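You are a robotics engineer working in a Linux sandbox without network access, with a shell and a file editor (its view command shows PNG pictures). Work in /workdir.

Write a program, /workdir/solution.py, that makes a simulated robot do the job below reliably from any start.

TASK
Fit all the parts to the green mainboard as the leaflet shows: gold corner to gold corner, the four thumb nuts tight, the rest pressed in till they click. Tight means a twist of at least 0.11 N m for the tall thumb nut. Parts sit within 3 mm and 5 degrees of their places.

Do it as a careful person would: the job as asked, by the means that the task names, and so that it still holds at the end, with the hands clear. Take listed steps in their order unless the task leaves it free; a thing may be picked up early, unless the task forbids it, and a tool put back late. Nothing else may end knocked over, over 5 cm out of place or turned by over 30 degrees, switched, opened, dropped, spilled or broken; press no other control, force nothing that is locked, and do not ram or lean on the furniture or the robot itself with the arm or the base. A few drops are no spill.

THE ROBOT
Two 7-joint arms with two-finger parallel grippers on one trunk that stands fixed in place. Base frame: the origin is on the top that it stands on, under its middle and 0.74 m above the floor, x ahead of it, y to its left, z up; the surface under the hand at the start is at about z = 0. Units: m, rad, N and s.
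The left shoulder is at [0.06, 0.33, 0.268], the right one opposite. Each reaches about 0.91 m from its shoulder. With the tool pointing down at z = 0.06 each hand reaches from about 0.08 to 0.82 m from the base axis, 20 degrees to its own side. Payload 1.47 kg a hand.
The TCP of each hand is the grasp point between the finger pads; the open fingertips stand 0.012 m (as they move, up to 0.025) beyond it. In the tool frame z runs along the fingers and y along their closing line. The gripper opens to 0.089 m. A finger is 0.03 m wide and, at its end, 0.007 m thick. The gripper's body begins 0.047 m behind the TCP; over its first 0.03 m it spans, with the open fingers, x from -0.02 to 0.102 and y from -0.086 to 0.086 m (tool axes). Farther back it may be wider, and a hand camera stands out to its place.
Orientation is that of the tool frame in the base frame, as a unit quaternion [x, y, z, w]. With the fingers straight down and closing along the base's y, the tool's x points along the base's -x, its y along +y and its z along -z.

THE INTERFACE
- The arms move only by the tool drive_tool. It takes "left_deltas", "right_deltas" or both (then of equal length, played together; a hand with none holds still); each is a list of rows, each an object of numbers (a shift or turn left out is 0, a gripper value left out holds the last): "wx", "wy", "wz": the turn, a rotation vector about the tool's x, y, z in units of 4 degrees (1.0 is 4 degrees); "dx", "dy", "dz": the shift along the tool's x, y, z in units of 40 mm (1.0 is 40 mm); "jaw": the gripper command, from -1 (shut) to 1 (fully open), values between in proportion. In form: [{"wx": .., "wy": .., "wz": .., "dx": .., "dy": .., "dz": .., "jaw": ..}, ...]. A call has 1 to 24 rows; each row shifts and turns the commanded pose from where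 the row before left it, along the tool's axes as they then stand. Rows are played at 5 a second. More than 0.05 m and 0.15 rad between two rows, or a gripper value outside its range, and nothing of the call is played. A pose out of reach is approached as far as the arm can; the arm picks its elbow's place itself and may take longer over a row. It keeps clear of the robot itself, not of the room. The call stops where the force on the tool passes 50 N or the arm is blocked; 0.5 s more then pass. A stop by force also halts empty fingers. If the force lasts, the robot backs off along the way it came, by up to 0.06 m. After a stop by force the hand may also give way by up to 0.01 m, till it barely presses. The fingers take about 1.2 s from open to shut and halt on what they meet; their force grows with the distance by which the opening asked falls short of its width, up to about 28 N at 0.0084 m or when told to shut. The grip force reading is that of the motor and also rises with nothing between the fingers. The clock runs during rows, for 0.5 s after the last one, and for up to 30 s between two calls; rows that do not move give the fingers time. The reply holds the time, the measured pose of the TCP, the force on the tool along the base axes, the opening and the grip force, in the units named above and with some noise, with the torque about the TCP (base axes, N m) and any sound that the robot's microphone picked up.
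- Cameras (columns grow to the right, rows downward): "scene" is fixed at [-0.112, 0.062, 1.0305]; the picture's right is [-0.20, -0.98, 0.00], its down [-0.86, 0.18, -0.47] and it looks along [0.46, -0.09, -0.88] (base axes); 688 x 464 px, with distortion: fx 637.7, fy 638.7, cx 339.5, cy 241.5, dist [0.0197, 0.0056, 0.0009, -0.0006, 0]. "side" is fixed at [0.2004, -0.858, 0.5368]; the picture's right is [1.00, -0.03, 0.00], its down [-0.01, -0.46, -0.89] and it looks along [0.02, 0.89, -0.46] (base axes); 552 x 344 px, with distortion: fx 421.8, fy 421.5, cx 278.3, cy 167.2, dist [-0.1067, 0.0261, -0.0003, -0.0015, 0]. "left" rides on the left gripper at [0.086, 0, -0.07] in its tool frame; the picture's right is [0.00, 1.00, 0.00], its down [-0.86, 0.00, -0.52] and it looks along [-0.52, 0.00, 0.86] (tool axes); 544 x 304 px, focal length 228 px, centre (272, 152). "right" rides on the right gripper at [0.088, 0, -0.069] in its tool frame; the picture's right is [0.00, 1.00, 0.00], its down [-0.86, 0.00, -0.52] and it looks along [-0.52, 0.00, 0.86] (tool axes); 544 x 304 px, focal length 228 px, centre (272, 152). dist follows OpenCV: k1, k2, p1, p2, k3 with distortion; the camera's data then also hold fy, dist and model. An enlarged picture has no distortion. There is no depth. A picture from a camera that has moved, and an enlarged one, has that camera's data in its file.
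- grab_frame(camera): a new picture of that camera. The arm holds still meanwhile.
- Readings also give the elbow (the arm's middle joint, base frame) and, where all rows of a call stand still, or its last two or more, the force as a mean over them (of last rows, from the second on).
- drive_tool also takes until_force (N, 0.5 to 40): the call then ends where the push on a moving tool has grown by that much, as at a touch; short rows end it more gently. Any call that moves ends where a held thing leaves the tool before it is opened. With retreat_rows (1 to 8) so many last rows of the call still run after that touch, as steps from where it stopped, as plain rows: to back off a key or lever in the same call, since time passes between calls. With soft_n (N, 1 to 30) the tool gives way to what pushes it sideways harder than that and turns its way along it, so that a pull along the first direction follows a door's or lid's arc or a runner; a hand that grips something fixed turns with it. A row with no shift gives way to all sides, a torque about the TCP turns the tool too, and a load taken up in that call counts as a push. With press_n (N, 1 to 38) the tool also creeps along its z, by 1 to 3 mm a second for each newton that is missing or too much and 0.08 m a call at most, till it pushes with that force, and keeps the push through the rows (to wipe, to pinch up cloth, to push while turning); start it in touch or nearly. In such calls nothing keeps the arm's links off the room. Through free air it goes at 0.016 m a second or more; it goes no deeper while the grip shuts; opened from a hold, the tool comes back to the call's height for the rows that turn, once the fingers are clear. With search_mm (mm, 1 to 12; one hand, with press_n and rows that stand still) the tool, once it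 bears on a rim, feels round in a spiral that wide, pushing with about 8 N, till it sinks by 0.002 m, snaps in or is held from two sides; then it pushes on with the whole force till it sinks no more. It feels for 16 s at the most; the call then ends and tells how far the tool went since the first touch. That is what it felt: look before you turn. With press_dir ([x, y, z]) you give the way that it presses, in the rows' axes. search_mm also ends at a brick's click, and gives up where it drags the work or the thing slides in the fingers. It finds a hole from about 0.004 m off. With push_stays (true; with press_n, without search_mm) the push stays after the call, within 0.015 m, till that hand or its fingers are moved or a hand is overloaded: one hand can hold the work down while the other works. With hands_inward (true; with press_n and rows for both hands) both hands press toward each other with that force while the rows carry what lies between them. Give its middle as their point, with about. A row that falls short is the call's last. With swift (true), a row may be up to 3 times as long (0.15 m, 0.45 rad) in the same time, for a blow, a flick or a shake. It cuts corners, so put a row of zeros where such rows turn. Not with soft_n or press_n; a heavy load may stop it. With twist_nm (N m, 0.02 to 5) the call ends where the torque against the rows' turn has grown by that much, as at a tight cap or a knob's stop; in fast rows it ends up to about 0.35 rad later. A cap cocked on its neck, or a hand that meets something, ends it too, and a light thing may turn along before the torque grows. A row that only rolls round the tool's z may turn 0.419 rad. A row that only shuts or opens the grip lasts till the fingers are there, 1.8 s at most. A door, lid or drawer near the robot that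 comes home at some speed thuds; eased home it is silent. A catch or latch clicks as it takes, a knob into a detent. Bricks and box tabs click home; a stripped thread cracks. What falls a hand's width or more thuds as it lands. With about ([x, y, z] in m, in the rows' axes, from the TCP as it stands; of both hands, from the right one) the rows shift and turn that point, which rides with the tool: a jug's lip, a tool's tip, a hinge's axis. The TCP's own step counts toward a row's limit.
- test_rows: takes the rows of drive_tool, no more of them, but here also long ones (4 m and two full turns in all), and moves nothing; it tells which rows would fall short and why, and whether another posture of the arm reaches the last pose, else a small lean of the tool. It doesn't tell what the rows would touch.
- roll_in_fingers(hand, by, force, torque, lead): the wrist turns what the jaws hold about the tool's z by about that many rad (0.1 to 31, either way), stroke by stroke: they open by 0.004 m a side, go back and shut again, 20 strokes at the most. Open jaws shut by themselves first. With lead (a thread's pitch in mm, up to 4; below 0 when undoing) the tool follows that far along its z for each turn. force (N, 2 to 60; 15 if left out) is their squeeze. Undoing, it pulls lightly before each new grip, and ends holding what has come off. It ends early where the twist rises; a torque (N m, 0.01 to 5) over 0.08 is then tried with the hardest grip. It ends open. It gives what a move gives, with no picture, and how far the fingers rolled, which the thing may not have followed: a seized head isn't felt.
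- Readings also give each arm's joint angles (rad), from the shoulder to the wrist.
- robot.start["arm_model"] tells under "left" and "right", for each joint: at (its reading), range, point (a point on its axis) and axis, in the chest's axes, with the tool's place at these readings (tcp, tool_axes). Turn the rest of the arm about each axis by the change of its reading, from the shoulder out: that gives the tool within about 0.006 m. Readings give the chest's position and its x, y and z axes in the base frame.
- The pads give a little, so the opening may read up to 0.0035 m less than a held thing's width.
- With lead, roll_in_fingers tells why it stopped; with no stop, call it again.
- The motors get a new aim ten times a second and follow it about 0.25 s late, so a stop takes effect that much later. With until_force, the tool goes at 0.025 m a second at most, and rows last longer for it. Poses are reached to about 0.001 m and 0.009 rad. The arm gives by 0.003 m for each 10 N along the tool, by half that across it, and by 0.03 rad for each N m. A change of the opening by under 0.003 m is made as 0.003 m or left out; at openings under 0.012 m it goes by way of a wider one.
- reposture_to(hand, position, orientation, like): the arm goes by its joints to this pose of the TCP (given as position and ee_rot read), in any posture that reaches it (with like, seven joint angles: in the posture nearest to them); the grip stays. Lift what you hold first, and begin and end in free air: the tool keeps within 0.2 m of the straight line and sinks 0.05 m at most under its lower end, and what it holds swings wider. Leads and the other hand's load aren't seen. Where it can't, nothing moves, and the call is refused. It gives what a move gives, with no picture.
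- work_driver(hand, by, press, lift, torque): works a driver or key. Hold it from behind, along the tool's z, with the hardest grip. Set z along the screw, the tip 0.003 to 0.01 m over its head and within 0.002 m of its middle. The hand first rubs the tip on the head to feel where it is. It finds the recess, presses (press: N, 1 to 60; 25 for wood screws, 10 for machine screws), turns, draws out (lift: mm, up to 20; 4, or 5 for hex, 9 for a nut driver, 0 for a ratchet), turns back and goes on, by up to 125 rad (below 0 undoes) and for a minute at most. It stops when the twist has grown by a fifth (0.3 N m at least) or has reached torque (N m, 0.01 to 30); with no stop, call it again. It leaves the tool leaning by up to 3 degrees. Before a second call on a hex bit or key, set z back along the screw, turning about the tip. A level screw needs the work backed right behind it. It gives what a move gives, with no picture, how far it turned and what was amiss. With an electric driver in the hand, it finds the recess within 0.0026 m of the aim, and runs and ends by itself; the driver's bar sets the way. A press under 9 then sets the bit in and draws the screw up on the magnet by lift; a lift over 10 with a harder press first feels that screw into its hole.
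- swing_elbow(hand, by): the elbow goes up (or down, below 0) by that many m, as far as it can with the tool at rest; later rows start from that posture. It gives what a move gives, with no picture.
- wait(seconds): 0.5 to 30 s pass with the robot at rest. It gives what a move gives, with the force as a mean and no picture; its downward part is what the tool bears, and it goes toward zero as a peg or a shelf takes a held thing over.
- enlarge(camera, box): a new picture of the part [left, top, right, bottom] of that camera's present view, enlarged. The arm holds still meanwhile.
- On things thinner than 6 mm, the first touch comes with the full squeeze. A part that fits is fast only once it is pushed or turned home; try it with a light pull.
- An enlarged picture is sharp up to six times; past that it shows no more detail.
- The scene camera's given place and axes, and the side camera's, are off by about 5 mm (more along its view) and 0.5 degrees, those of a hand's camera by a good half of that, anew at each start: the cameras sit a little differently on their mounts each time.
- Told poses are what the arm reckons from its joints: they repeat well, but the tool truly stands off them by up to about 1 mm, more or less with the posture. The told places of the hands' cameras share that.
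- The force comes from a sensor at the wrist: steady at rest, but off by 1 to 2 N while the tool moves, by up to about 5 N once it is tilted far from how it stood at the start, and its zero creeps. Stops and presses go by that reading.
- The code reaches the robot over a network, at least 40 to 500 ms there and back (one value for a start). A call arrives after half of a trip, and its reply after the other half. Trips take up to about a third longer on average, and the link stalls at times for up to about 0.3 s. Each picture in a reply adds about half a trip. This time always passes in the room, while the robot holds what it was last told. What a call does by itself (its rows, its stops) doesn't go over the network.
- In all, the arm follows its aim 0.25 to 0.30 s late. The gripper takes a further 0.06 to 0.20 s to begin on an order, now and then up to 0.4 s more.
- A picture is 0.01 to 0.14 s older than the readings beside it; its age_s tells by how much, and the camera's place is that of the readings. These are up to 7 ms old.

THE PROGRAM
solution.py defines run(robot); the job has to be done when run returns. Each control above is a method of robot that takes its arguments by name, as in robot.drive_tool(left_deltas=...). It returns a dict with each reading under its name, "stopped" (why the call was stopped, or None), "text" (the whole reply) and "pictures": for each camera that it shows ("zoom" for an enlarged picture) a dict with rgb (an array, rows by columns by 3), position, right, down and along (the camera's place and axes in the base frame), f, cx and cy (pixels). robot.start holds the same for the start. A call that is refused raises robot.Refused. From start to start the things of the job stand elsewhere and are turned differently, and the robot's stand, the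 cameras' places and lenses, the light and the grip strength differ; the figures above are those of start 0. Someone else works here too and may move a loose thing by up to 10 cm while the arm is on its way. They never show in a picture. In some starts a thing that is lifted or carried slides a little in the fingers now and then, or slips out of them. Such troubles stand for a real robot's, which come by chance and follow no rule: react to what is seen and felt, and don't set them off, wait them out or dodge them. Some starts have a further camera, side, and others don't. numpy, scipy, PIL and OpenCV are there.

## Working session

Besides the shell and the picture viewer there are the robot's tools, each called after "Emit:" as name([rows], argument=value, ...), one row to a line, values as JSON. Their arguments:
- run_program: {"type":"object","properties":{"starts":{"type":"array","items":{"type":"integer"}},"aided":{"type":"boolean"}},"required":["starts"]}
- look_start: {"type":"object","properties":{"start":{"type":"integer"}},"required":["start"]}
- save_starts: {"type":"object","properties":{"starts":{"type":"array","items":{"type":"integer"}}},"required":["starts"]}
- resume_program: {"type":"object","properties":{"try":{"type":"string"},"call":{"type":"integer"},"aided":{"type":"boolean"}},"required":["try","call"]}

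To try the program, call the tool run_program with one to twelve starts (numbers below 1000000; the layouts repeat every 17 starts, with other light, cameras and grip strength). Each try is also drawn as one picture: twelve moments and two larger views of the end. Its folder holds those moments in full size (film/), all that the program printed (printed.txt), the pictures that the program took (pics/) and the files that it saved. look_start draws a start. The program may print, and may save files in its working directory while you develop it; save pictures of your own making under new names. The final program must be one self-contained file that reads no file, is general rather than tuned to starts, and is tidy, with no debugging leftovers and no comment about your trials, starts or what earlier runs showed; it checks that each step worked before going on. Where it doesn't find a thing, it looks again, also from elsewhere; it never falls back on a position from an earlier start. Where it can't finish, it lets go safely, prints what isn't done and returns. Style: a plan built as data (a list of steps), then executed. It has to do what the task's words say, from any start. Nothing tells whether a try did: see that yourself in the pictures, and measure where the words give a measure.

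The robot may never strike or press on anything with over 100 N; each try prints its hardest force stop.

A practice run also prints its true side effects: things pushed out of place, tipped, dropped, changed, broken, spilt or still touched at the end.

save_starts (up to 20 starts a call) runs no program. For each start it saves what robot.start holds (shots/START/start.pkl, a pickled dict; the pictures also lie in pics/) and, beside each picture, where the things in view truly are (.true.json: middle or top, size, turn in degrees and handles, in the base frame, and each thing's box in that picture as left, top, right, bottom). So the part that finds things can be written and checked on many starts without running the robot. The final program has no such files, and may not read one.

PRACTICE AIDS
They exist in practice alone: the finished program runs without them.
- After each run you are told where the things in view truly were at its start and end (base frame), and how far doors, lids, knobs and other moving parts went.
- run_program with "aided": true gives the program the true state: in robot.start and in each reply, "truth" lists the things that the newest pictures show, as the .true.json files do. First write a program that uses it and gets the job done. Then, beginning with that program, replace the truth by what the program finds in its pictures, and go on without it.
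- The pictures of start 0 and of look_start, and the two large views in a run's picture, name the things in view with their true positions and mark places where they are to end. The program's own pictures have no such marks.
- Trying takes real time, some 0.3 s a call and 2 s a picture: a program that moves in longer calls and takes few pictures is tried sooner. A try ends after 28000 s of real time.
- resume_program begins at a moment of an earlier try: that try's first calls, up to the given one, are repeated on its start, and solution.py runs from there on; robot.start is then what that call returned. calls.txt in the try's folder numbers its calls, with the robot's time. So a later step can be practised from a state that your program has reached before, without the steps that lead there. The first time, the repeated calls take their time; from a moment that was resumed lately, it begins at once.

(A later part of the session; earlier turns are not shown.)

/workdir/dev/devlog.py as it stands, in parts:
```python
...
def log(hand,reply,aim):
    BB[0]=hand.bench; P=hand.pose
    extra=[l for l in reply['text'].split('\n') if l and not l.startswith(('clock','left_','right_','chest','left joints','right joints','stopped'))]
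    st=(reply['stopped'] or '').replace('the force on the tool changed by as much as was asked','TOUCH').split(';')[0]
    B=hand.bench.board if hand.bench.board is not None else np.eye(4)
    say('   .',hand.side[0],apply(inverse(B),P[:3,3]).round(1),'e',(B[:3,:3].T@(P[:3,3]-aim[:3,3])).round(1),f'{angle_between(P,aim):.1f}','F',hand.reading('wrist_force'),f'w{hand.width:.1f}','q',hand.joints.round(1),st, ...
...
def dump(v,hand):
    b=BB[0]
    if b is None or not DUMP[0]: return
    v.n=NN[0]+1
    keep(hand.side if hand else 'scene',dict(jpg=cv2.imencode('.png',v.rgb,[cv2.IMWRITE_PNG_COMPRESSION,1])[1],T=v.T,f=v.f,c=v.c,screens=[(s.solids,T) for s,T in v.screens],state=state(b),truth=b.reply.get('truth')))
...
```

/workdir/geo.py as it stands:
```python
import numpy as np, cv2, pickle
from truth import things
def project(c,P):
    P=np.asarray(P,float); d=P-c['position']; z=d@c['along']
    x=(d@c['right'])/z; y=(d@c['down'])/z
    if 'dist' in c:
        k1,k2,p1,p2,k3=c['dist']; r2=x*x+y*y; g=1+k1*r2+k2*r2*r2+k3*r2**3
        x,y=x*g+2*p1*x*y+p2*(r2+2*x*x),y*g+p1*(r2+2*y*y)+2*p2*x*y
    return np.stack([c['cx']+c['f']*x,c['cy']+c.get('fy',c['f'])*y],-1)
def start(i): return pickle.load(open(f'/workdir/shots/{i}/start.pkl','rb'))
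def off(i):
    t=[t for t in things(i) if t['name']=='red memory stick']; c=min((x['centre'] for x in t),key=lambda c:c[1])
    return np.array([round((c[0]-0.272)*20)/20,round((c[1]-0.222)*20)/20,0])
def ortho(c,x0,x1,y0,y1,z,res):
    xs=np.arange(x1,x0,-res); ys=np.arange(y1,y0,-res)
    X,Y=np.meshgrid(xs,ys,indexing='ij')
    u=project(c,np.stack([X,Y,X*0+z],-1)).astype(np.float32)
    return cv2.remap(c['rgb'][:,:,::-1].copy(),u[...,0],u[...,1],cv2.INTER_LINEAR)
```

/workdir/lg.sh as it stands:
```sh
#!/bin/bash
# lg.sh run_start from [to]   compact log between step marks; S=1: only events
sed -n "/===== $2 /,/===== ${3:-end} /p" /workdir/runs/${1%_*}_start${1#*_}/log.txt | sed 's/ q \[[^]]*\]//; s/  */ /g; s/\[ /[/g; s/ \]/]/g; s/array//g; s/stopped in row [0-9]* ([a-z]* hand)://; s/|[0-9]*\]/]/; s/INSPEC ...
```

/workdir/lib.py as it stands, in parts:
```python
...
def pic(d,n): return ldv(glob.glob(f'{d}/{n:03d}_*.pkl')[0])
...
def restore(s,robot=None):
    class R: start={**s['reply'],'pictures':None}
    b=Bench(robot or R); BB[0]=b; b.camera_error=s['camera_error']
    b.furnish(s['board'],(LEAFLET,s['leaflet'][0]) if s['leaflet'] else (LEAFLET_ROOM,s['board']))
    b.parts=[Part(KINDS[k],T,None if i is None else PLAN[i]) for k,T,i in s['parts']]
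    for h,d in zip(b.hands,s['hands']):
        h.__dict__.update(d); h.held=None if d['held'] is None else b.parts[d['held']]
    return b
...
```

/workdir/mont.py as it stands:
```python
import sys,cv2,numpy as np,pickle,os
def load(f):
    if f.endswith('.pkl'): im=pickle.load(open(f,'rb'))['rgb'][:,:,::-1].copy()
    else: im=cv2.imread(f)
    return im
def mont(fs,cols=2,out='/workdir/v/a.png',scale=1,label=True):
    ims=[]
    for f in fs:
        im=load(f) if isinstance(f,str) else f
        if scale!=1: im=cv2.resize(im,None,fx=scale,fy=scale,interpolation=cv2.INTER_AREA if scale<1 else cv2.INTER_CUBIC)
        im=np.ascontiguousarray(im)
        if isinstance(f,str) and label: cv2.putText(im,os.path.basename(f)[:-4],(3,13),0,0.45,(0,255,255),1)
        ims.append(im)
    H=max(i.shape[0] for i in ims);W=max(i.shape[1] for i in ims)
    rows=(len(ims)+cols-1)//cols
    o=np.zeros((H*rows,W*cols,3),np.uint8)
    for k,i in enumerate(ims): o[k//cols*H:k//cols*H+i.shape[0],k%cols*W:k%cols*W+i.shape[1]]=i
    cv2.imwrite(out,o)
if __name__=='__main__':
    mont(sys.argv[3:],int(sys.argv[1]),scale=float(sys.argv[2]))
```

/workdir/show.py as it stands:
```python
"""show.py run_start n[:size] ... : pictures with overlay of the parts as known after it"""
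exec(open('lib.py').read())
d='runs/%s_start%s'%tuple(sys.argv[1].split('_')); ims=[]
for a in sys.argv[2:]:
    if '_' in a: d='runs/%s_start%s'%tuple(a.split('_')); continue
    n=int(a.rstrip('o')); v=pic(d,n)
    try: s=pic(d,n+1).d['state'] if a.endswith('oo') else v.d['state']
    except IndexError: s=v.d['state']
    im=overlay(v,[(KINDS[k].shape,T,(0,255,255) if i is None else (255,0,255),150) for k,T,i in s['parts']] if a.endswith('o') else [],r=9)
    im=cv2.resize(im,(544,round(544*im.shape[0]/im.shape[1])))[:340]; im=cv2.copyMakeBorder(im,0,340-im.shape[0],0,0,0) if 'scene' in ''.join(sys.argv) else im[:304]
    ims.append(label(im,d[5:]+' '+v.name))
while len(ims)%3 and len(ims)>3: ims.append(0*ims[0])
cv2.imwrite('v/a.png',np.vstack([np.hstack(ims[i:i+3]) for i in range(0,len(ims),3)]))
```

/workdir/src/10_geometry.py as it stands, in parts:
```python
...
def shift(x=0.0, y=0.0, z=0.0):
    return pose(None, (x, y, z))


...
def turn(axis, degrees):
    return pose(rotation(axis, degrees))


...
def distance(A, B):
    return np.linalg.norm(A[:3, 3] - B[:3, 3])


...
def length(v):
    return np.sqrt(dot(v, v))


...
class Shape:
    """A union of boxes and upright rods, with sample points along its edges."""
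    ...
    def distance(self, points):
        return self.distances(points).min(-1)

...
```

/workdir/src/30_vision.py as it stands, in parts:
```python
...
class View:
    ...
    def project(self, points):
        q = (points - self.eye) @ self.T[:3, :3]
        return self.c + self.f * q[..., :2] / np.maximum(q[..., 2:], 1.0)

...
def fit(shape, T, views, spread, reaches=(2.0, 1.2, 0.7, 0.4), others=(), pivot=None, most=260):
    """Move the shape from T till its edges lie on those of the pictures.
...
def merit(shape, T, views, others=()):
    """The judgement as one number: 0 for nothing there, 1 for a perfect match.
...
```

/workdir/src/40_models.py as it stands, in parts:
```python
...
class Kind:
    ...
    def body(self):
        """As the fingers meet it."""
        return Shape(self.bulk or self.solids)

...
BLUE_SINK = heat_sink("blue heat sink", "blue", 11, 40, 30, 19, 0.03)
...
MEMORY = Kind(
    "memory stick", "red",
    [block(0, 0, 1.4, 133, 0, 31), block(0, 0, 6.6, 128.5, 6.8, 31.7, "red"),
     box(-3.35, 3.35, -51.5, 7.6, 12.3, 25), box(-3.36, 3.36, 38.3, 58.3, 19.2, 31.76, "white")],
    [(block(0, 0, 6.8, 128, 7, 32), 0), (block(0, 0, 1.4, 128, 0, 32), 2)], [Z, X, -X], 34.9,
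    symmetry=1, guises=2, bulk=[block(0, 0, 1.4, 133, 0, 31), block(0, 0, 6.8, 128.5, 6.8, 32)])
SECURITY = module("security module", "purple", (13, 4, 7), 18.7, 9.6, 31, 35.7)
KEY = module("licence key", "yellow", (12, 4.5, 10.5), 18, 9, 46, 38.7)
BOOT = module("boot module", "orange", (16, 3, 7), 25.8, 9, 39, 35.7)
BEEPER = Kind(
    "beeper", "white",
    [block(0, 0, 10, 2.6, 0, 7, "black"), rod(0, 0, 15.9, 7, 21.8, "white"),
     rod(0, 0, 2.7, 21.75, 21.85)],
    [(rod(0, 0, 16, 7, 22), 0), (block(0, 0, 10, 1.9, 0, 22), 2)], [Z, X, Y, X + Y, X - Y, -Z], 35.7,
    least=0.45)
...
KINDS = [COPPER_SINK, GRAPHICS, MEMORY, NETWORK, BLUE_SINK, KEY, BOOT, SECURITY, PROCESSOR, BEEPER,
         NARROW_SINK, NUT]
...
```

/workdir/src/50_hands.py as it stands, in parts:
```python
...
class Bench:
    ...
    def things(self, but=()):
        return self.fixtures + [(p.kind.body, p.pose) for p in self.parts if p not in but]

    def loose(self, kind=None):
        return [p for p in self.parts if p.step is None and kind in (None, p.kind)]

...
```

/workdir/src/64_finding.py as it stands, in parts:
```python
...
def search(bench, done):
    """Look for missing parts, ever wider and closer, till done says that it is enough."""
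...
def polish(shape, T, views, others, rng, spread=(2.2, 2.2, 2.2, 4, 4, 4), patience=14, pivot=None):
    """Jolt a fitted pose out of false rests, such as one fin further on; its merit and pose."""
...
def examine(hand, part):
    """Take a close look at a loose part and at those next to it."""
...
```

```bash
cd /workdir; grep -h -o -E "out of reach[^(]*\(row [0-9]*: [^;]*" runs/021*/log.txt | sed 's/.*: //' | sort | uniq -c; grep -h -E "^\[[0-9|]*\]    \. " runs/021*/log.txt | sed 's/.* q \[[^]]*\] //' | sed 's/[0-9.]\+/N/g' | cut -c1-110| sort | uniq -c | sort -rn | head -20; S=1 W=150 ./lg.sh 021_56 1 3 | grep -v SIGHT | head -70
```

```text
      3 the arm would meet the other arm
     11 the arm would meet the robot's body
   7451  
    502  stops so far: N, the hardest at N N
    307 stopped in row N (right hand): TOUCH 
    125 stopped in row N (left hand): TOUCH 
     92 stopped in row N (right hand): TOUCH heard: snap
     86 stopped in row N (left hand): TOUCH stops so far: N, the hardest at N N
     78 the twist at the wrist rose to the torque asked for fingers rolled: N|strokes: N
     76  fingers rolled: N|strokes: N
     26 stopped in row N (left hand): TOUCH heard: snap
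     23 stopped in row N (right hand): TOUCH stops so far: N, the hardest at N N
      7  left hand out of reach, approached as far as the arm can: row N (row N: the arm would meet the robot's body; 
      6 stopped in row N (right hand): the held thing left the tool 
      4 stopped in row N (right hand): TOUCH heard: snap|stops so far: N, the hardest at N N
      4  right hand out of reach, approached as far as the arm can: row N (row N: the arm would meet the robot's body;
      2  right hand out of reach, approached as far as the arm can: row N (row N: the arm would meet the other arm; sh
      1 stopped in row N (right hand): the held thing left the tool heard: thud
      1 stopped in row N (left hand): TOUCH heard: snap|stops so far: N, the hardest at N N
      1 stopped (right hand): the held thing left the tool heard: thud
      1 stopped (right hand): the force on the tool passed its limit at N N (the readings are from after the stop) sto
      1 stopped (left hand): the held thing left the tool stops so far: N, the hardest at N N
[203] ===== 1 clock 203.3 pic 35 call 101
[213] PIN blue heat sink -> 0.55 [257.9 137.4 28.1] r[151.6 58 -14.6]
[213] PIN licence key -> 0.59 [261.4 85.6 11.2] r[0.9 0.3 -178.2]
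[213] PICK right c4.6 ['Site', 'Sharing'] tilt 20/180 40.0 [52.0, 50.0] [0 0 13.3]
[222] CONFIRM 0.25 [0.28 0.8 0.99] [0.04 0.17 -0.12]
[232] TAKE c0.7 tilt 0 30.0 [-0 0 7.6]
[233] MEET 5.1 [-151.8 89.2 150] r[-46.7 -81 46.8]
[244] INSP 0.29 0.29 [-2.02 2.35 0.72] [-0.78 5.51 -0.25] [-152.1 86.2 151.2] r[-50.6 -84.7 43.7] 40
[249] INSP 0.23 0.29 [0.56 -1.75 1.21] [-1.01 -3.22 -0.03] [-153.1 88.2 151.3] r[-47.7 -84 46.3] 42
[281] INSP 0.29 0.33 [0.1 -1.31 -1.96] [0.77 2.94 0.75] [-50.2 67 50.4] r[-4.5 -0.8 179.4] 44
[286] INSP 0.32 0.59 [-11.25 2.64 -2.36] [-1.18 34.46 -1.55] [-55.7 63.4 43] r[52.6 -1.2 -170] 46
[286] SETBACK the part has turned in the fingers 46
[290] TAKE c4.9 tilt 30 30.0 [20 0 11.4]
[299] MEET 2.1 [168.1 90.2 220.5] r[3.7 3.7 0.6]
[310] INSP 0.39 0.44 [4.79 1.49 -4.36] [4.02 -0.06 4.65] [162.1 90.7 221.6] r[3 3.7 -5.7] 48
[310] SETBACK the blue heat sink has shifted in the fingers 48
[315] LAY 4.0 [238.7 -1.8 43.8] r[-54.6 138.2 21.5]
[327]  l [239 -1.5 46.6] F [0.4 -0.1 0.2] w30.0  TOUCH 
[331] SETBACK the blue heat sink has been put down, to be taken anew 48
[345] PIN blue heat sink -> 0.62 [248.4 7 34.8] r[-157.5 -65.6 -18.4]
[345] PIN copper heat sink -> 0.68 [197.4 -54.4 12.3] r[0.1 0.1 -179.8]
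[345] PIN narrow heat sink -> 0.72 [269.9 20.8 16.4] r[26.7 109 115.6]
[345] PICK left c5.0 ['Site', 'Sharing'] tilt 3/165 30.0 [42.0, 40.0] [4 0 5.7]
[360] CONFIRM 0.90 [0.9 0.99 1] [-0.13 0.36 -0.1]
[370] TAKE c0.9 tilt 0 30.0 [-0 0 11.4]
[373] MEET 4.9 [-170.6 -11.8 149.2] r[90.3 50.9 103]
[390] INSP 0.74 0.79 [0.59 -0.68 0] [1.69 1.08 0.22] [-170.3 -11.1 149.1] r[91 52.5 104.2] 53
[393] INSP 0.79 0.79 [-0.09 0.1 0.04] [-0.19 -0.29 0] [-170.1 -11.2 149.1] r[91 52.2 103.8] 55
[414] INSP 0.63 0.71 [0.51 -0.03 0.06] [0.13 2.97 0.32] [-51.8 66.1 48.1] r[-0.3 3 -0.4] 57
[419] INSP 0.76 0.77 [0.45 0.81 -0.11] [-0.27 -0.13 -0.13] [-50.3 67 37] r[0.2 -0.3 0.2] 59
[430]  r [-58.9 65.6 67.8] F [-0.1 -0.1 1.1] w30.0  TOUCH 
[430] DOWN [0.47 1.75 0.43] [-51.1 66.5 31] r[0.2 -0.3 0.2] 3.9999999999999964
[434]  r [-59.2 65.1 67.8] F [0.3 0.2 0.8] w30.0  TOUCH 
[438]  r [-58.9 65.4 66.4] F [-0.1 1 -0.1] w30.0  TOUCH heard: snap
[438] PUSHED True [0.56 0.27 0.39]
[442] CHECK blue heat sink 0.79 [-51.1 66.1 29.6] r[-0 -0.2 0.1] [0.14 0.32 0.17] True 61
[442] ===== 2 clock 441.5 pic 61 call 222
[450] PIN narrow heat sink -> 0.67 [270.2 20.6 15.7] r[26.6 109.7 113.4]
[450] PIN licence key -> 0.49 [262.8 87.2 11.1] r[2.7 3.1 -177.4]
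[450] PICK left c4.9 ['Site', 'Sharing'] tilt 17/105 58.0 [70.0, 68.0] [0 1.2 15.4]
[467] CONFIRM 0.70 [0.73 0.92 0.99] [0.61 0.55 0.26]
[477] SETBACK the fingers did not get round the narrow heat sink 64
[490] PIN narrow heat sink -> 0.42 [293 11.5 16.9] r[88.2 -23.8 -23.6]
[497] PIN narrow heat sink -> 0.54 [292.8 11.7 17.2] r[88 -23.7 -23.6]
[497] PICK left c5.1 ['Site', 'Sharing'] tilt 0/90 58.0 [70.0, 68.0] [0 -4.8 11]
[514] CONFIRM 0.43 [0.6 0.53 1] [0.68 -0.04 0.11]
[525] TAKE c0.7 tilt 0 12.0 [0 0 6.6]
[527] MEET 3.0 [160.9 89.6 222.2] r[35.2 35.2 85]
[537] INSP 0.37 0.46 [-2.86 -1.2 2.1] [-0.21 -2.58 0.19] [164.7 88.9 222.4] r[33.5 33 85.9] 70
[540] INSP 0.44 0.44 [-0.26 0.2 0.2] [0.44 -0.46 0.44] [165.1 89.1 222.4] r[33.3 32.4 85.4] 72
[562] INSP 0.33 0.43 [-1.72 0.82 4.2] [-1.28 0.48 0.54] [32.5 -97.3 44.7] r[1.3 0.5 -0.6] 74
[566] INSP 0.34 0.44 [-0.04 -0.55 -6.23] [2.66 0.29 -0.25] [31.5 -99.1 43.8] r[-2.8 0.2 0.1] 76
[573]  r [29.5 -98.7 59.3] F [-0.8 -0.1 0.5] w11.9  TOUCH 
[573] DOWN [0.38 0.62 0.37] [31.1 -98.4 29.9] r[-0.2 0.3 -0.1] 3.9999999999999964
[575]  r [29.5 -99.4 57.7] F [-2.1 -1.2 2.6] w11.9  TOUCH 
[578]  r [29.5 -99.4 57.8] F [-2.9 -0.3 1.7] w11.9  TOUCH 
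[578] PUSHED False [1.01 -0.88 0.27]
[578] INSP 0.40 0.40 [-0.2 0.34 -1.9] [-1.39 -1.39 -0.2] [31.6 -98.4 30.4] r[1.3 -1.3 -0] 78
[583] CHECK narrow heat sink 0.43 [31.2 -98.7 29] r[0.6 0 0] [0.71 -0.28 0.64] False 80
[595]  r [30.9 -97.7 74.9] F [-0.2 -0.2 0.9] w0.0  TOUCH 
[598]  r [30.9 -97.7 74.9] F [-0.1 -0.4 1] w0.0  TOUCH 
[602]  r [31.1 -98 74.9] F [-0.1 -0.1 0.9] w0.0  TOUCH 
[606]  r [30.9 -97.7 74.8] F [-0.1 -0.7 1.5] w0.0  TOUCH 
[606] PRESSED False [0.27 -0.07 0.44]
[611] CHECK narrow heat sink 0.31 [31.2 -97.2 26.5] r[7.5 0.9 0.6] [0.84 -2.77 7.55] False 82
[620]  r [30.6 -97.5 74.7] F [-0.4 -0.6 1.3] w0.0  TOUCH 
[623]  r [30.5 -98 74.8] F [-0.5 -0.3 1.1] w0.0  TOUCH 
[626]  r [31 -97.8 74.6] F [-0.4 -0.8 1.7] w0.0  TOUCH 
[630]  r [30.8 -97.6 74.6] F [0.1 -0.6 1.4] w0.0  TOUCH 
[630] PRESSED False [0.37 -0.17 -1.84]
```

```bash
cd /workdir; S=1 W=150 ./lg.sh 021_56 2 3 | grep -E "CHECK|PRESSED|SETBACK|====" | tail -9; python show.py 021_56 37o 38o 40oo 79oo 80oo 82oo 81oo 63o 64o; grep -B2 -A3 "meet the other arm" runs/021*/log.txt | sed 's/  */ /g; s/.*log.txt.//' | cut -c1-200 | head -20
```

```text
[630] PRESSED False [0.37 -0.17 -1.84]
[634] CHECK narrow heat sink 0.40 [31.4 -97.1 26.7] r[8.1 -0.1 0.1] [1.04 -2.6 8.15] False 84
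[654] PRESSED False [0.07 -0.37 -1.57]
[661] CHECK narrow heat sink 0.35 [31.5 -97.1 26.3] r[8.2 -0.7 0.6] [1.03 -2.97 8.21] False 86
[661] SETBACK the narrow heat sink does not go home 86
[670] CHECK narrow heat sink 0.29 [31.2 -98.4 29.2] r[1.2 0.3 0] [0.49 -0.12 1.24] False 88
[692] PRESSED False [-0.53 -0.27 0.61]
[697] CHECK narrow heat sink 0.30 [31.5 -98.2 28.9] r[1.9 -0.6 0.5] [0.54 -0.42 2.08] False 90
[697] ===== 3 clock 696.8 pic 90 call 347
[2264|183] PUSHED True [0.44 0.05 0.18]
[2265|183] . r [ 35.4 25.9 107.7] e [-0.1 -0.3 -0.3] 0.2 F [1. 0.6 0. ] w24.5 q [ 0.9 0.3 0.1 2. -0.1 0.9 -0.5] 
[2267|183] . r [ 32.9 26.3 140.1] e [ 2. 0.3 -22.7] 0.2 F [ 0.9 0.6 -0.1] w24.5 q [ 0.9 0.2 0.1 2. -0.1 1. -0.5] right hand out of reach, approached as far as the arm can: row 5 (row 5: the arm would 
[2267|183] ANCHOR [ 0.22 -0.17 -0.28] 0.04
[2267|183] ANCHOR [ 0.34 -0.35 0.11] 0.06
[2267|183] CHECK graphics card 0.66 [36.4 26.7 29.9] r[0. 0.3 0.1] [0.65 0.32 0.34] True 237
--
[1295|137] . l [309.2 -65. 115. ] e [-13.4 1. 30.2] 0.1 F [ 0. -0.1 0.3] w31.9 q [ 0.3 0.6 1. 2. -0.8 0.4 -0.6] 
[1295|137] SETBACK the fingers did not get round the thumb nut 121
[1296|137] . l [304. -65. 125.8] e [-10.4 0.2 22.7] 0.1 F [ 0. -0.4 0.3] w31.9 q [ 0.3 0.6 1. 2. -0.8 0.5 -0.7] left hand out of reach, approached as far as the arm can: row 3 (row 3: the arm would me
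[1297|137] . r [658.1 -80. 420.1] e [0. 0.2 0.1] 0.1 F [-0.5 0.3 0.9] w29.1 q [-0.2 -0.7 -0.5 2. -0.3 1.8 0.4] 
[1299|137] . l [-88.2 234.1 221.6] e [-1.8 0.3 0.3] 0.4 F [-1.3 0.6 0.6] w31.9 q [ 0. 0. 0.5 2.1 -0.4 1. -0.3] 
[1300|137] . l [-361.8 71. 380.2] e [-0.1 -0.1 0.2] 0.5 F [-0.3 0.2 0.6] w31.9 q [-0.2 -0.6 -0.1 2.1 -0. 1.6 0.1] 
--
[2320|252] PUSHED True [ 0.15 -0.36 0.16]
[2322|252] . r [88.2 64.5 92.9] e [-0.1 0.4 -0.2] 0.2 F [-0.3 0. 0.5] w19.3 q [ 1.2 0. -0.4 2.5 0. 0.7 -0.7] 
[2324|252] . r [ 88.1 64.4 145.1] e [-0.2 0.4 -3. ] 0.2 F [-0.3 -0.1 0.4] w19.3 q [ 1.2 -0.1 -0.3 2.4 -0.1 0.8 -0.7] right hand out of reach, approached as far as the arm can: row 7 (row 7: the arm wo
[2324|253] ANCHOR [ 0.02 -0.1 -0.28] 0.07
[2324|253] ANCHOR [0.03 0.04 0.1 ] 0.02
[2324|253] CHECK network card 0.67 [75.2 64. 29.9] r[ 0. -0.2 0.2] [ 0.19 -0.11 0.27] True 244
```

View /workdir/v/a.png

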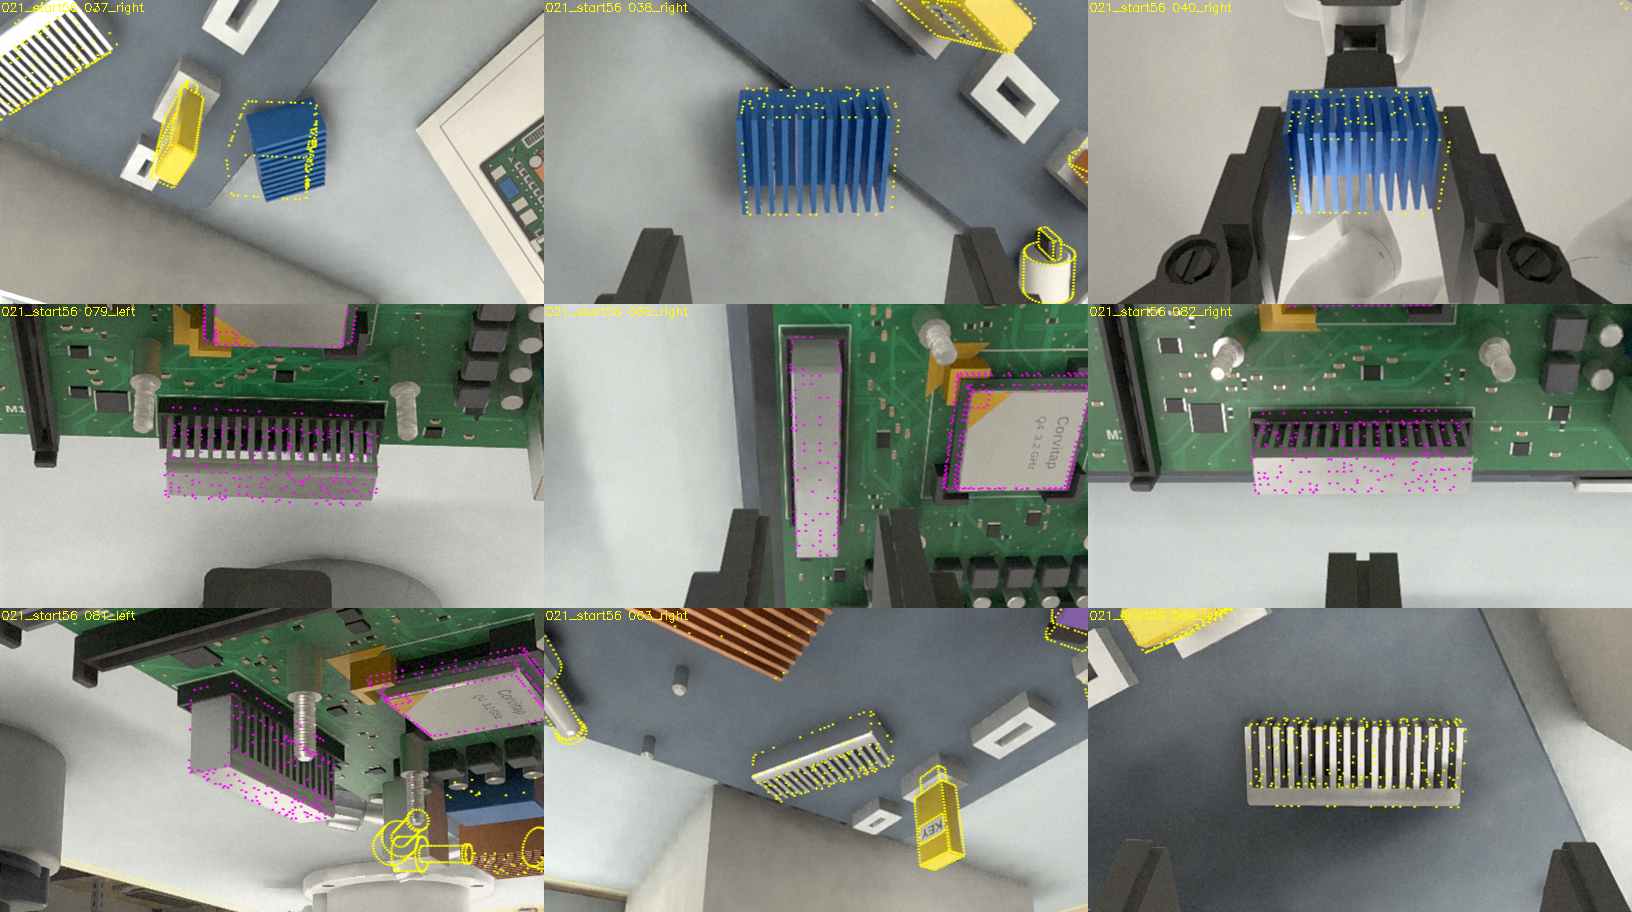

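```bash
cd /workdir; cat > audit.py <<'E'
"""audit.py run : per start the last CHECK of each step, doubtful ones only"""
import re,glob,sys
for f in sorted(glob.glob(f'runs/{sys.argv[1]}_start*/log.txt')):
    cur=None; last={}; snaps={}
    for l in open(f):
        m=re.search(r'===== (\w+)',l)
        if m: cur=m[1]
        if 'heard: snap' in l: snaps[cur]=snaps.get(cur,0)+1
        if 'heard: pop' in l or 'crack' in l or 'thud' in l: print('   ',f[5:16],cur,l[:12],l[l.index('heard'):].strip()[:30])
        m=re.search(r'CHECK ([a-z ]+) ([\d.]+) .* \[([^\]]*)\] (True|False) (\d+)',l)
        if m: last[cur]=m.groups()
    print(f[5:16],[ (k,v[0][:6],v[1],re.sub(' +',' ',v[2]),v[3],v[4],snaps.get(k,0)) for k,v in last.items() if (v[3]=='False' and k!='3') or float(v[1])<0.4 and 'nut' not in v[0] or (snaps.get(k,0)!=1 and 'nut' not in v[0] and k!='3') or snaps.get(k,0) and 'nut' in v[0]], 'steps',len(last))
E
python audit.py 021
```

```text
021_start51 [] steps 18
    021_start52 11 [1866|163]   heard: pop
021_start52 [('9', 'memory', '0.47', '0.76 0.35 1.58', 'False', '168', 1)] steps 17
    021_start53 11 [2116|202]   heard: thud
021_start53 [] steps 17
021_start54 [('8', 'memory', '0.54', ' 7.96 3.07 23.11', 'False', '194', 0), ('16', 'graphi', '0.57', '0.87 2.39 3.47', 'False', '732', 0)] steps 15
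021_start56 [('2', 'narrow', '0.30', ' 0.54 -0.42 2.08', 'False', '90', 0)] steps 18
021_start57 [] steps 18
021_start59 [] steps 17
021_start61 [] steps 18
    021_start62 7 [1306|117]   heard: thud
021_start62 [] steps 18
021_start63 [] steps 18
```

```bash
cd /workdir; cat > t_events.py <<'E'
"""events(run): the examine() events of a run: (dir, kind, views, state, logged score)"""
exec(open('lib.py').read())
import re
def clocks(d):
    f=d+'/clocks.pk'
    if not os.path.exists(f):
        pickle.dump([(int(os.path.basename(p).split('_')[0]),os.path.basename(p).split('_')[1][:-4],pickle.load(open(p,'rb'))['state']['reply']['clock']) for p in sorted(glob.glob(d+'/[0-9]*_*.pkl'))],open(f,'wb'))
    return sorted(pickle.load(open(f,'rb')))
def events(run):
    for d in sorted(glob.glob(f'runs/{run}_start*')):
        C=clocks(d); L=open(d+'/log.txt').read().splitlines(); nv=0; ev=None
        for l in L:
            t=float(l[1:l.index('|')]) if l.startswith('[') and '|' in l[:8] else 0
            m=re.search(r'PIN ([a-z ]+?) \[.*-> ([\d.]+)',l)
            if m and (ev is None or ev['kind']==m[1] and t>ev['t']+1):
                n=max(k for k,c,tt in C if tt<t+0.6); ev=dict(d=d,kind=m[1],t=t,n=n,count=2 if ev is None else 3,score=float(m[2]))
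            if ev and ('PICK' in l or 'SETBACK' in l):
                ev['end']=l.split('] ',1)[1][:40]; yield ev; ev=None
def load(ev):
    vs=[pic(ev['d'],ev['n']-i) for i in range(ev['count'])]; b=restore(vs[0].d['state']); kind=next(k for k in KINDS if k.name==ev['kind'])
    p=min(b.loose(kind),key=lambda p:length(vs[0].project(p.centre)-vs[0].size/2)+length(vs[1].project(p.centre)-vs[1].size/2))
    return b,p,vs
def after(ev,p):
    s=pic(ev['d'],ev['n']+1).d['state']; c=[T for k,T,i in s['parts'] if KINDS[k] is p.kind]
    return min(c,key=lambda T:distance(T,p.pose)) if c else None
E
cat > /tmp/t.py <<'E'
exec(open('t_events.py').read())
def flips(kind):
    c=Shape(kind.body.solids[-1:] if kind in(SECURITY,KEY,BOOT,MEMORY) else kind.solids[1:2] if kind is BEEPER else kind.body.solids).centre
    rs=[(X,180)]+[(X,90),(X,-90)]*(kind is BLUE_SINK)+[(Y,180)]*(kind is MEMORY)
    return [shift(*c)@turn(*r)@shift(*-c) for r in rs]
def one(ev):
    b,p,vs=load(ev); T=after(ev,p)
    if T is None: return 'none'
    o=b.things([p]); sh=p.kind.shape; m0=merit(sh,T,vs,o); r=[]
    for F in flips(p.kind):
        P=fit(sh,T@F,vs,(3,3,3,10,10,10),(2.5,2,1.3,.8,.5),o,most=120); a=merit(sh,P,vs,o); r.append(f'{a:.2f}/{polish(sh,P,vs,o,b.rng)[0]:.2f}')
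    return f"{ev['d'][-2:]} {ev['n']:3} {ev['kind'][:6]} {ev['score']:.2f} {m0:.2f} flips {r} up {T[2,:3].round(1)} {ev['end'][:12]}"
if __name__=='__main__':
    from multiprocessing import Pool
    E=sorted([e for e in events('021') if e['kind'][:4] in ('blue','narr','secu','beep')],key=lambda e:e['kind'])
    for r in Pool(2).map(one,E,1): print(r)
E
time python /tmp/t.py
```

```text
51 217 beeper 0.61 0.61 flips ['0.41/0.47'] up [ 1.  -0.1  0. ] PICK right c
52 576 beeper 0.66 0.66 flips ['0.44/0.45'] up [ 1.  -0.1  0. ] PICK right c
52 607 beeper 0.64 0.69 flips ['0.46/0.49'] up [0.2 1.  0. ] PICK left c7
53 307 beeper 0.76 0.76 flips ['0.49/0.49'] up [0. 0. 1.] PICK right c
none
54 600 beeper 0.56 0.56 flips ['0.41/0.41'] up [ 0.9 -0.4 -0. ] PICK right c
54 603 beeper 0.65 0.65 flips ['0.40/0.48'] up [ 0.9 -0.5  0. ] PICK left c7
54 626 beeper 0.65 0.64 flips ['0.45/0.45'] up [1.  0.1 0. ] PICK left c9
54 630 beeper 0.63 0.63 flips ['0.45/0.45'] up [ 0.4 -0.9 -0.1] PICK left c9
54 633 beeper 0.68 0.67 flips ['0.42/0.42'] up [ 0.2 -1.   0.1] PICK left c1
56 239 beeper 0.56 0.56 flips ['0.38/0.38'] up [ 1.  -0.2  0. ] PICK right c
56 242 beeper 0.71 0.71 flips ['0.50/0.50'] up [ 1.  -0.1  0.1] PICK left c8
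57 235 beeper 0.65 0.65 flips ['0.46/0.48'] up [ 1.  -0.2  0. ] PICK left c9
57 238 beeper 0.67 0.64 flips ['0.54/0.54'] up [ 1.  -0.2  0. ] PICK left c6
59 207 beeper 0.76 0.74 flips ['0.49/0.49'] up [ 0. -0.  1.] PICK right c
61 180 beeper 0.70 0.70 flips ['0.46/0.46'] up [ 0. -0.  1.] PICK right c
61 203 beeper 0.82 0.82 flips ['0.45/0.47'] up [-0.1 -0.1  1. ] PICK left c1
62 208 beeper 0.65 0.64 flips ['0.47/0.49'] up [ 1.  -0.1 -0. ] PICK left c4
63 202 beeper 0.69 0.69 flips ['0.44/0.44'] up [ 1.  -0.2  0.1] PICK left c6
51  36 blue h 0.70 0.69 flips ['0.56/0.56', '0.51/0.51', '0.36/0.42'] up [-0.  0.  1.] PICK right c
52  38 blue h 0.77 0.77 flips ['0.49/0.49', '0.37/0.41', '0.36/0.60'] up [-0.  0.  1.] PICK right c
53  39 blue h 0.56 0.58 flips ['0.53/0.53', '0.46/0.49', '0.48/0.49'] up [0.2 0.2 1. ] PICK right c
54  39 blue h 0.65 0.64 flips ['0.36/0.39', '0.36/0.44', '0.44/0.48'] up [-0. -0.  1.] PICK left c0
56  37 blue h 0.55 0.61 flips ['0.60/0.68', '0.43/0.55', '0.34/0.45'] up [-0.3  0.2 -0.9] PICK right c
56  50 blue h 0.62 0.65 flips ['0.27/0.27', '0.16/0.20', '0.10/0.31'] up [ 0.3 -0.1 -1. ] PICK left c5
57  42 blue h 0.74 0.74 flips ['0.48/0.51', '0.33/0.59', '0.29/0.39'] up [-0. -0.  1.] PICK left c0
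59  39 blue h 0.77 0.78 flips ['0.56/0.59', '0.35/0.41', '0.46/0.55'] up [-0. -0.  1.] PICK right c
61  37 blue h 0.60 0.61 flips ['0.57/0.57', '0.29/0.35', '0.31/0.57'] up [ 0. -0.  1.] PICK left c0
62  33 blue h 0.63 0.63 flips ['0.53/0.53', '0.40/0.40', '0.33/0.42'] up [-0.  0.  1.] PICK right c
63  37 blue h 0.60 0.63 flips ['0.39/0.39', '0.32/0.48', '0.37/0.37'] up [-0.  0.  1.] PICK right c
63  54 blue h 0.66 0.65 flips ['0.48/0.61', '0.35/0.40', '0.41/0.49'] up [0.1 0.  1. ] PICK right c
51  45 narrow 0.68 0.68 flips ['0.49/0.49'] up [0.  1.  0.1] PICK right c
52  47 narrow 0.73 0.73 flips ['0.51/0.51'] up [0. 1. 0.] PICK left c5
53  48 narrow 0.55 0.55 flips ['0.44/0.44'] up [0. 0. 1.] PICK left c0
54  53 narrow 0.44 0.44 flips ['0.35/0.35'] up [-0.  0.  1.] PICK left c0
56  63 narrow 0.67 0.68 flips ['0.42/0.49'] up [-0.  1.  0.] PICK left c4
56  67 narrow 0.54 0.54 flips ['0.46/0.51'] up [ 0.  1. -0.] PICK left c5
57  51 narrow 0.61 0.61 flips ['0.44/0.44'] up [-0.   0.1  1. ] PICK right c
59  48 narrow 0.69 0.69 flips ['0.53/0.53'] up [-0.  1. -0.] PICK right c
61  46 narrow 0.60 0.60 flips ['0.45/0.50'] up [0.1 0.8 0.5] PICK right c
62  42 narrow 0.68 0.68 flips ['0.47/0.54'] up [0.  1.  0.1] PICK left c4
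63  63 narrow 0.62 0.63 flips ['0.45/0.45'] up [0. 0. 1.] PICK left c0
51 190 securi 0.58 0.59 flips ['0.28/0.30'] up [0.1 1.  0. ] PICK right c
51 195 securi 0.59 0.60 flips ['0.28/0.28'] up [ 0.  1. -0.] PICK left c5
52 550 securi 0.59 0.59 flips ['0.28/0.28'] up [-0.  1. -0.] PICK right c
53 274 securi 0.63 0.63 flips ['0.30/0.30'] up [ 0.  1. -0.] PICK left c9
53 277 securi 0.64 0.64 flips ['0.30/0.30'] up [ 0.  1. -0.] PICK left c5
none
54 569 securi 0.53 0.52 flips ['0.37/0.44'] up [-0.  1.  0.] PICK left c1
54 572 securi 0.61 0.61 flips ['0.27/0.36'] up [ 0.  1. -0.] PICK left c5
56 210 securi 0.56 0.57 flips ['0.30/0.31'] up [-0.1  1.  -0. ] PICK left c1
56 213 securi 0.61 0.61 flips ['0.28/0.28'] up [-0.  1. -0.] PICK left c1
56 216 securi 0.62 0.61 flips ['0.33/0.34'] up [0. 1. 0.] PICK left c5
none
57 213 securi 0.61 0.61 flips ['0.35/0.35'] up [-0.   1.  -0.3] PICK right c
59 182 securi 0.56 0.66 flips ['0.28/0.31'] up [0.  0.9 0.5] PICK right c
59 185 securi 0.63 0.63 flips ['0.28/0.28'] up [0.1 1.  0. ] PICK left c5
61 156 securi 0.68 0.68 flips ['0.34/0.39'] up [-0.   0.9 -0.5] PICK left c6
62 186 securi 0.72 0.71 flips ['0.39/0.39'] up [ 0.  1. -0.] PICK left c5
63 180 securi 0.65 0.64 flips ['0.27/0.40'] up [ 0.  1. -0.] PICK left c5
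real	0m22.425s
user	0m30.001s
sys	0m1.869s
```

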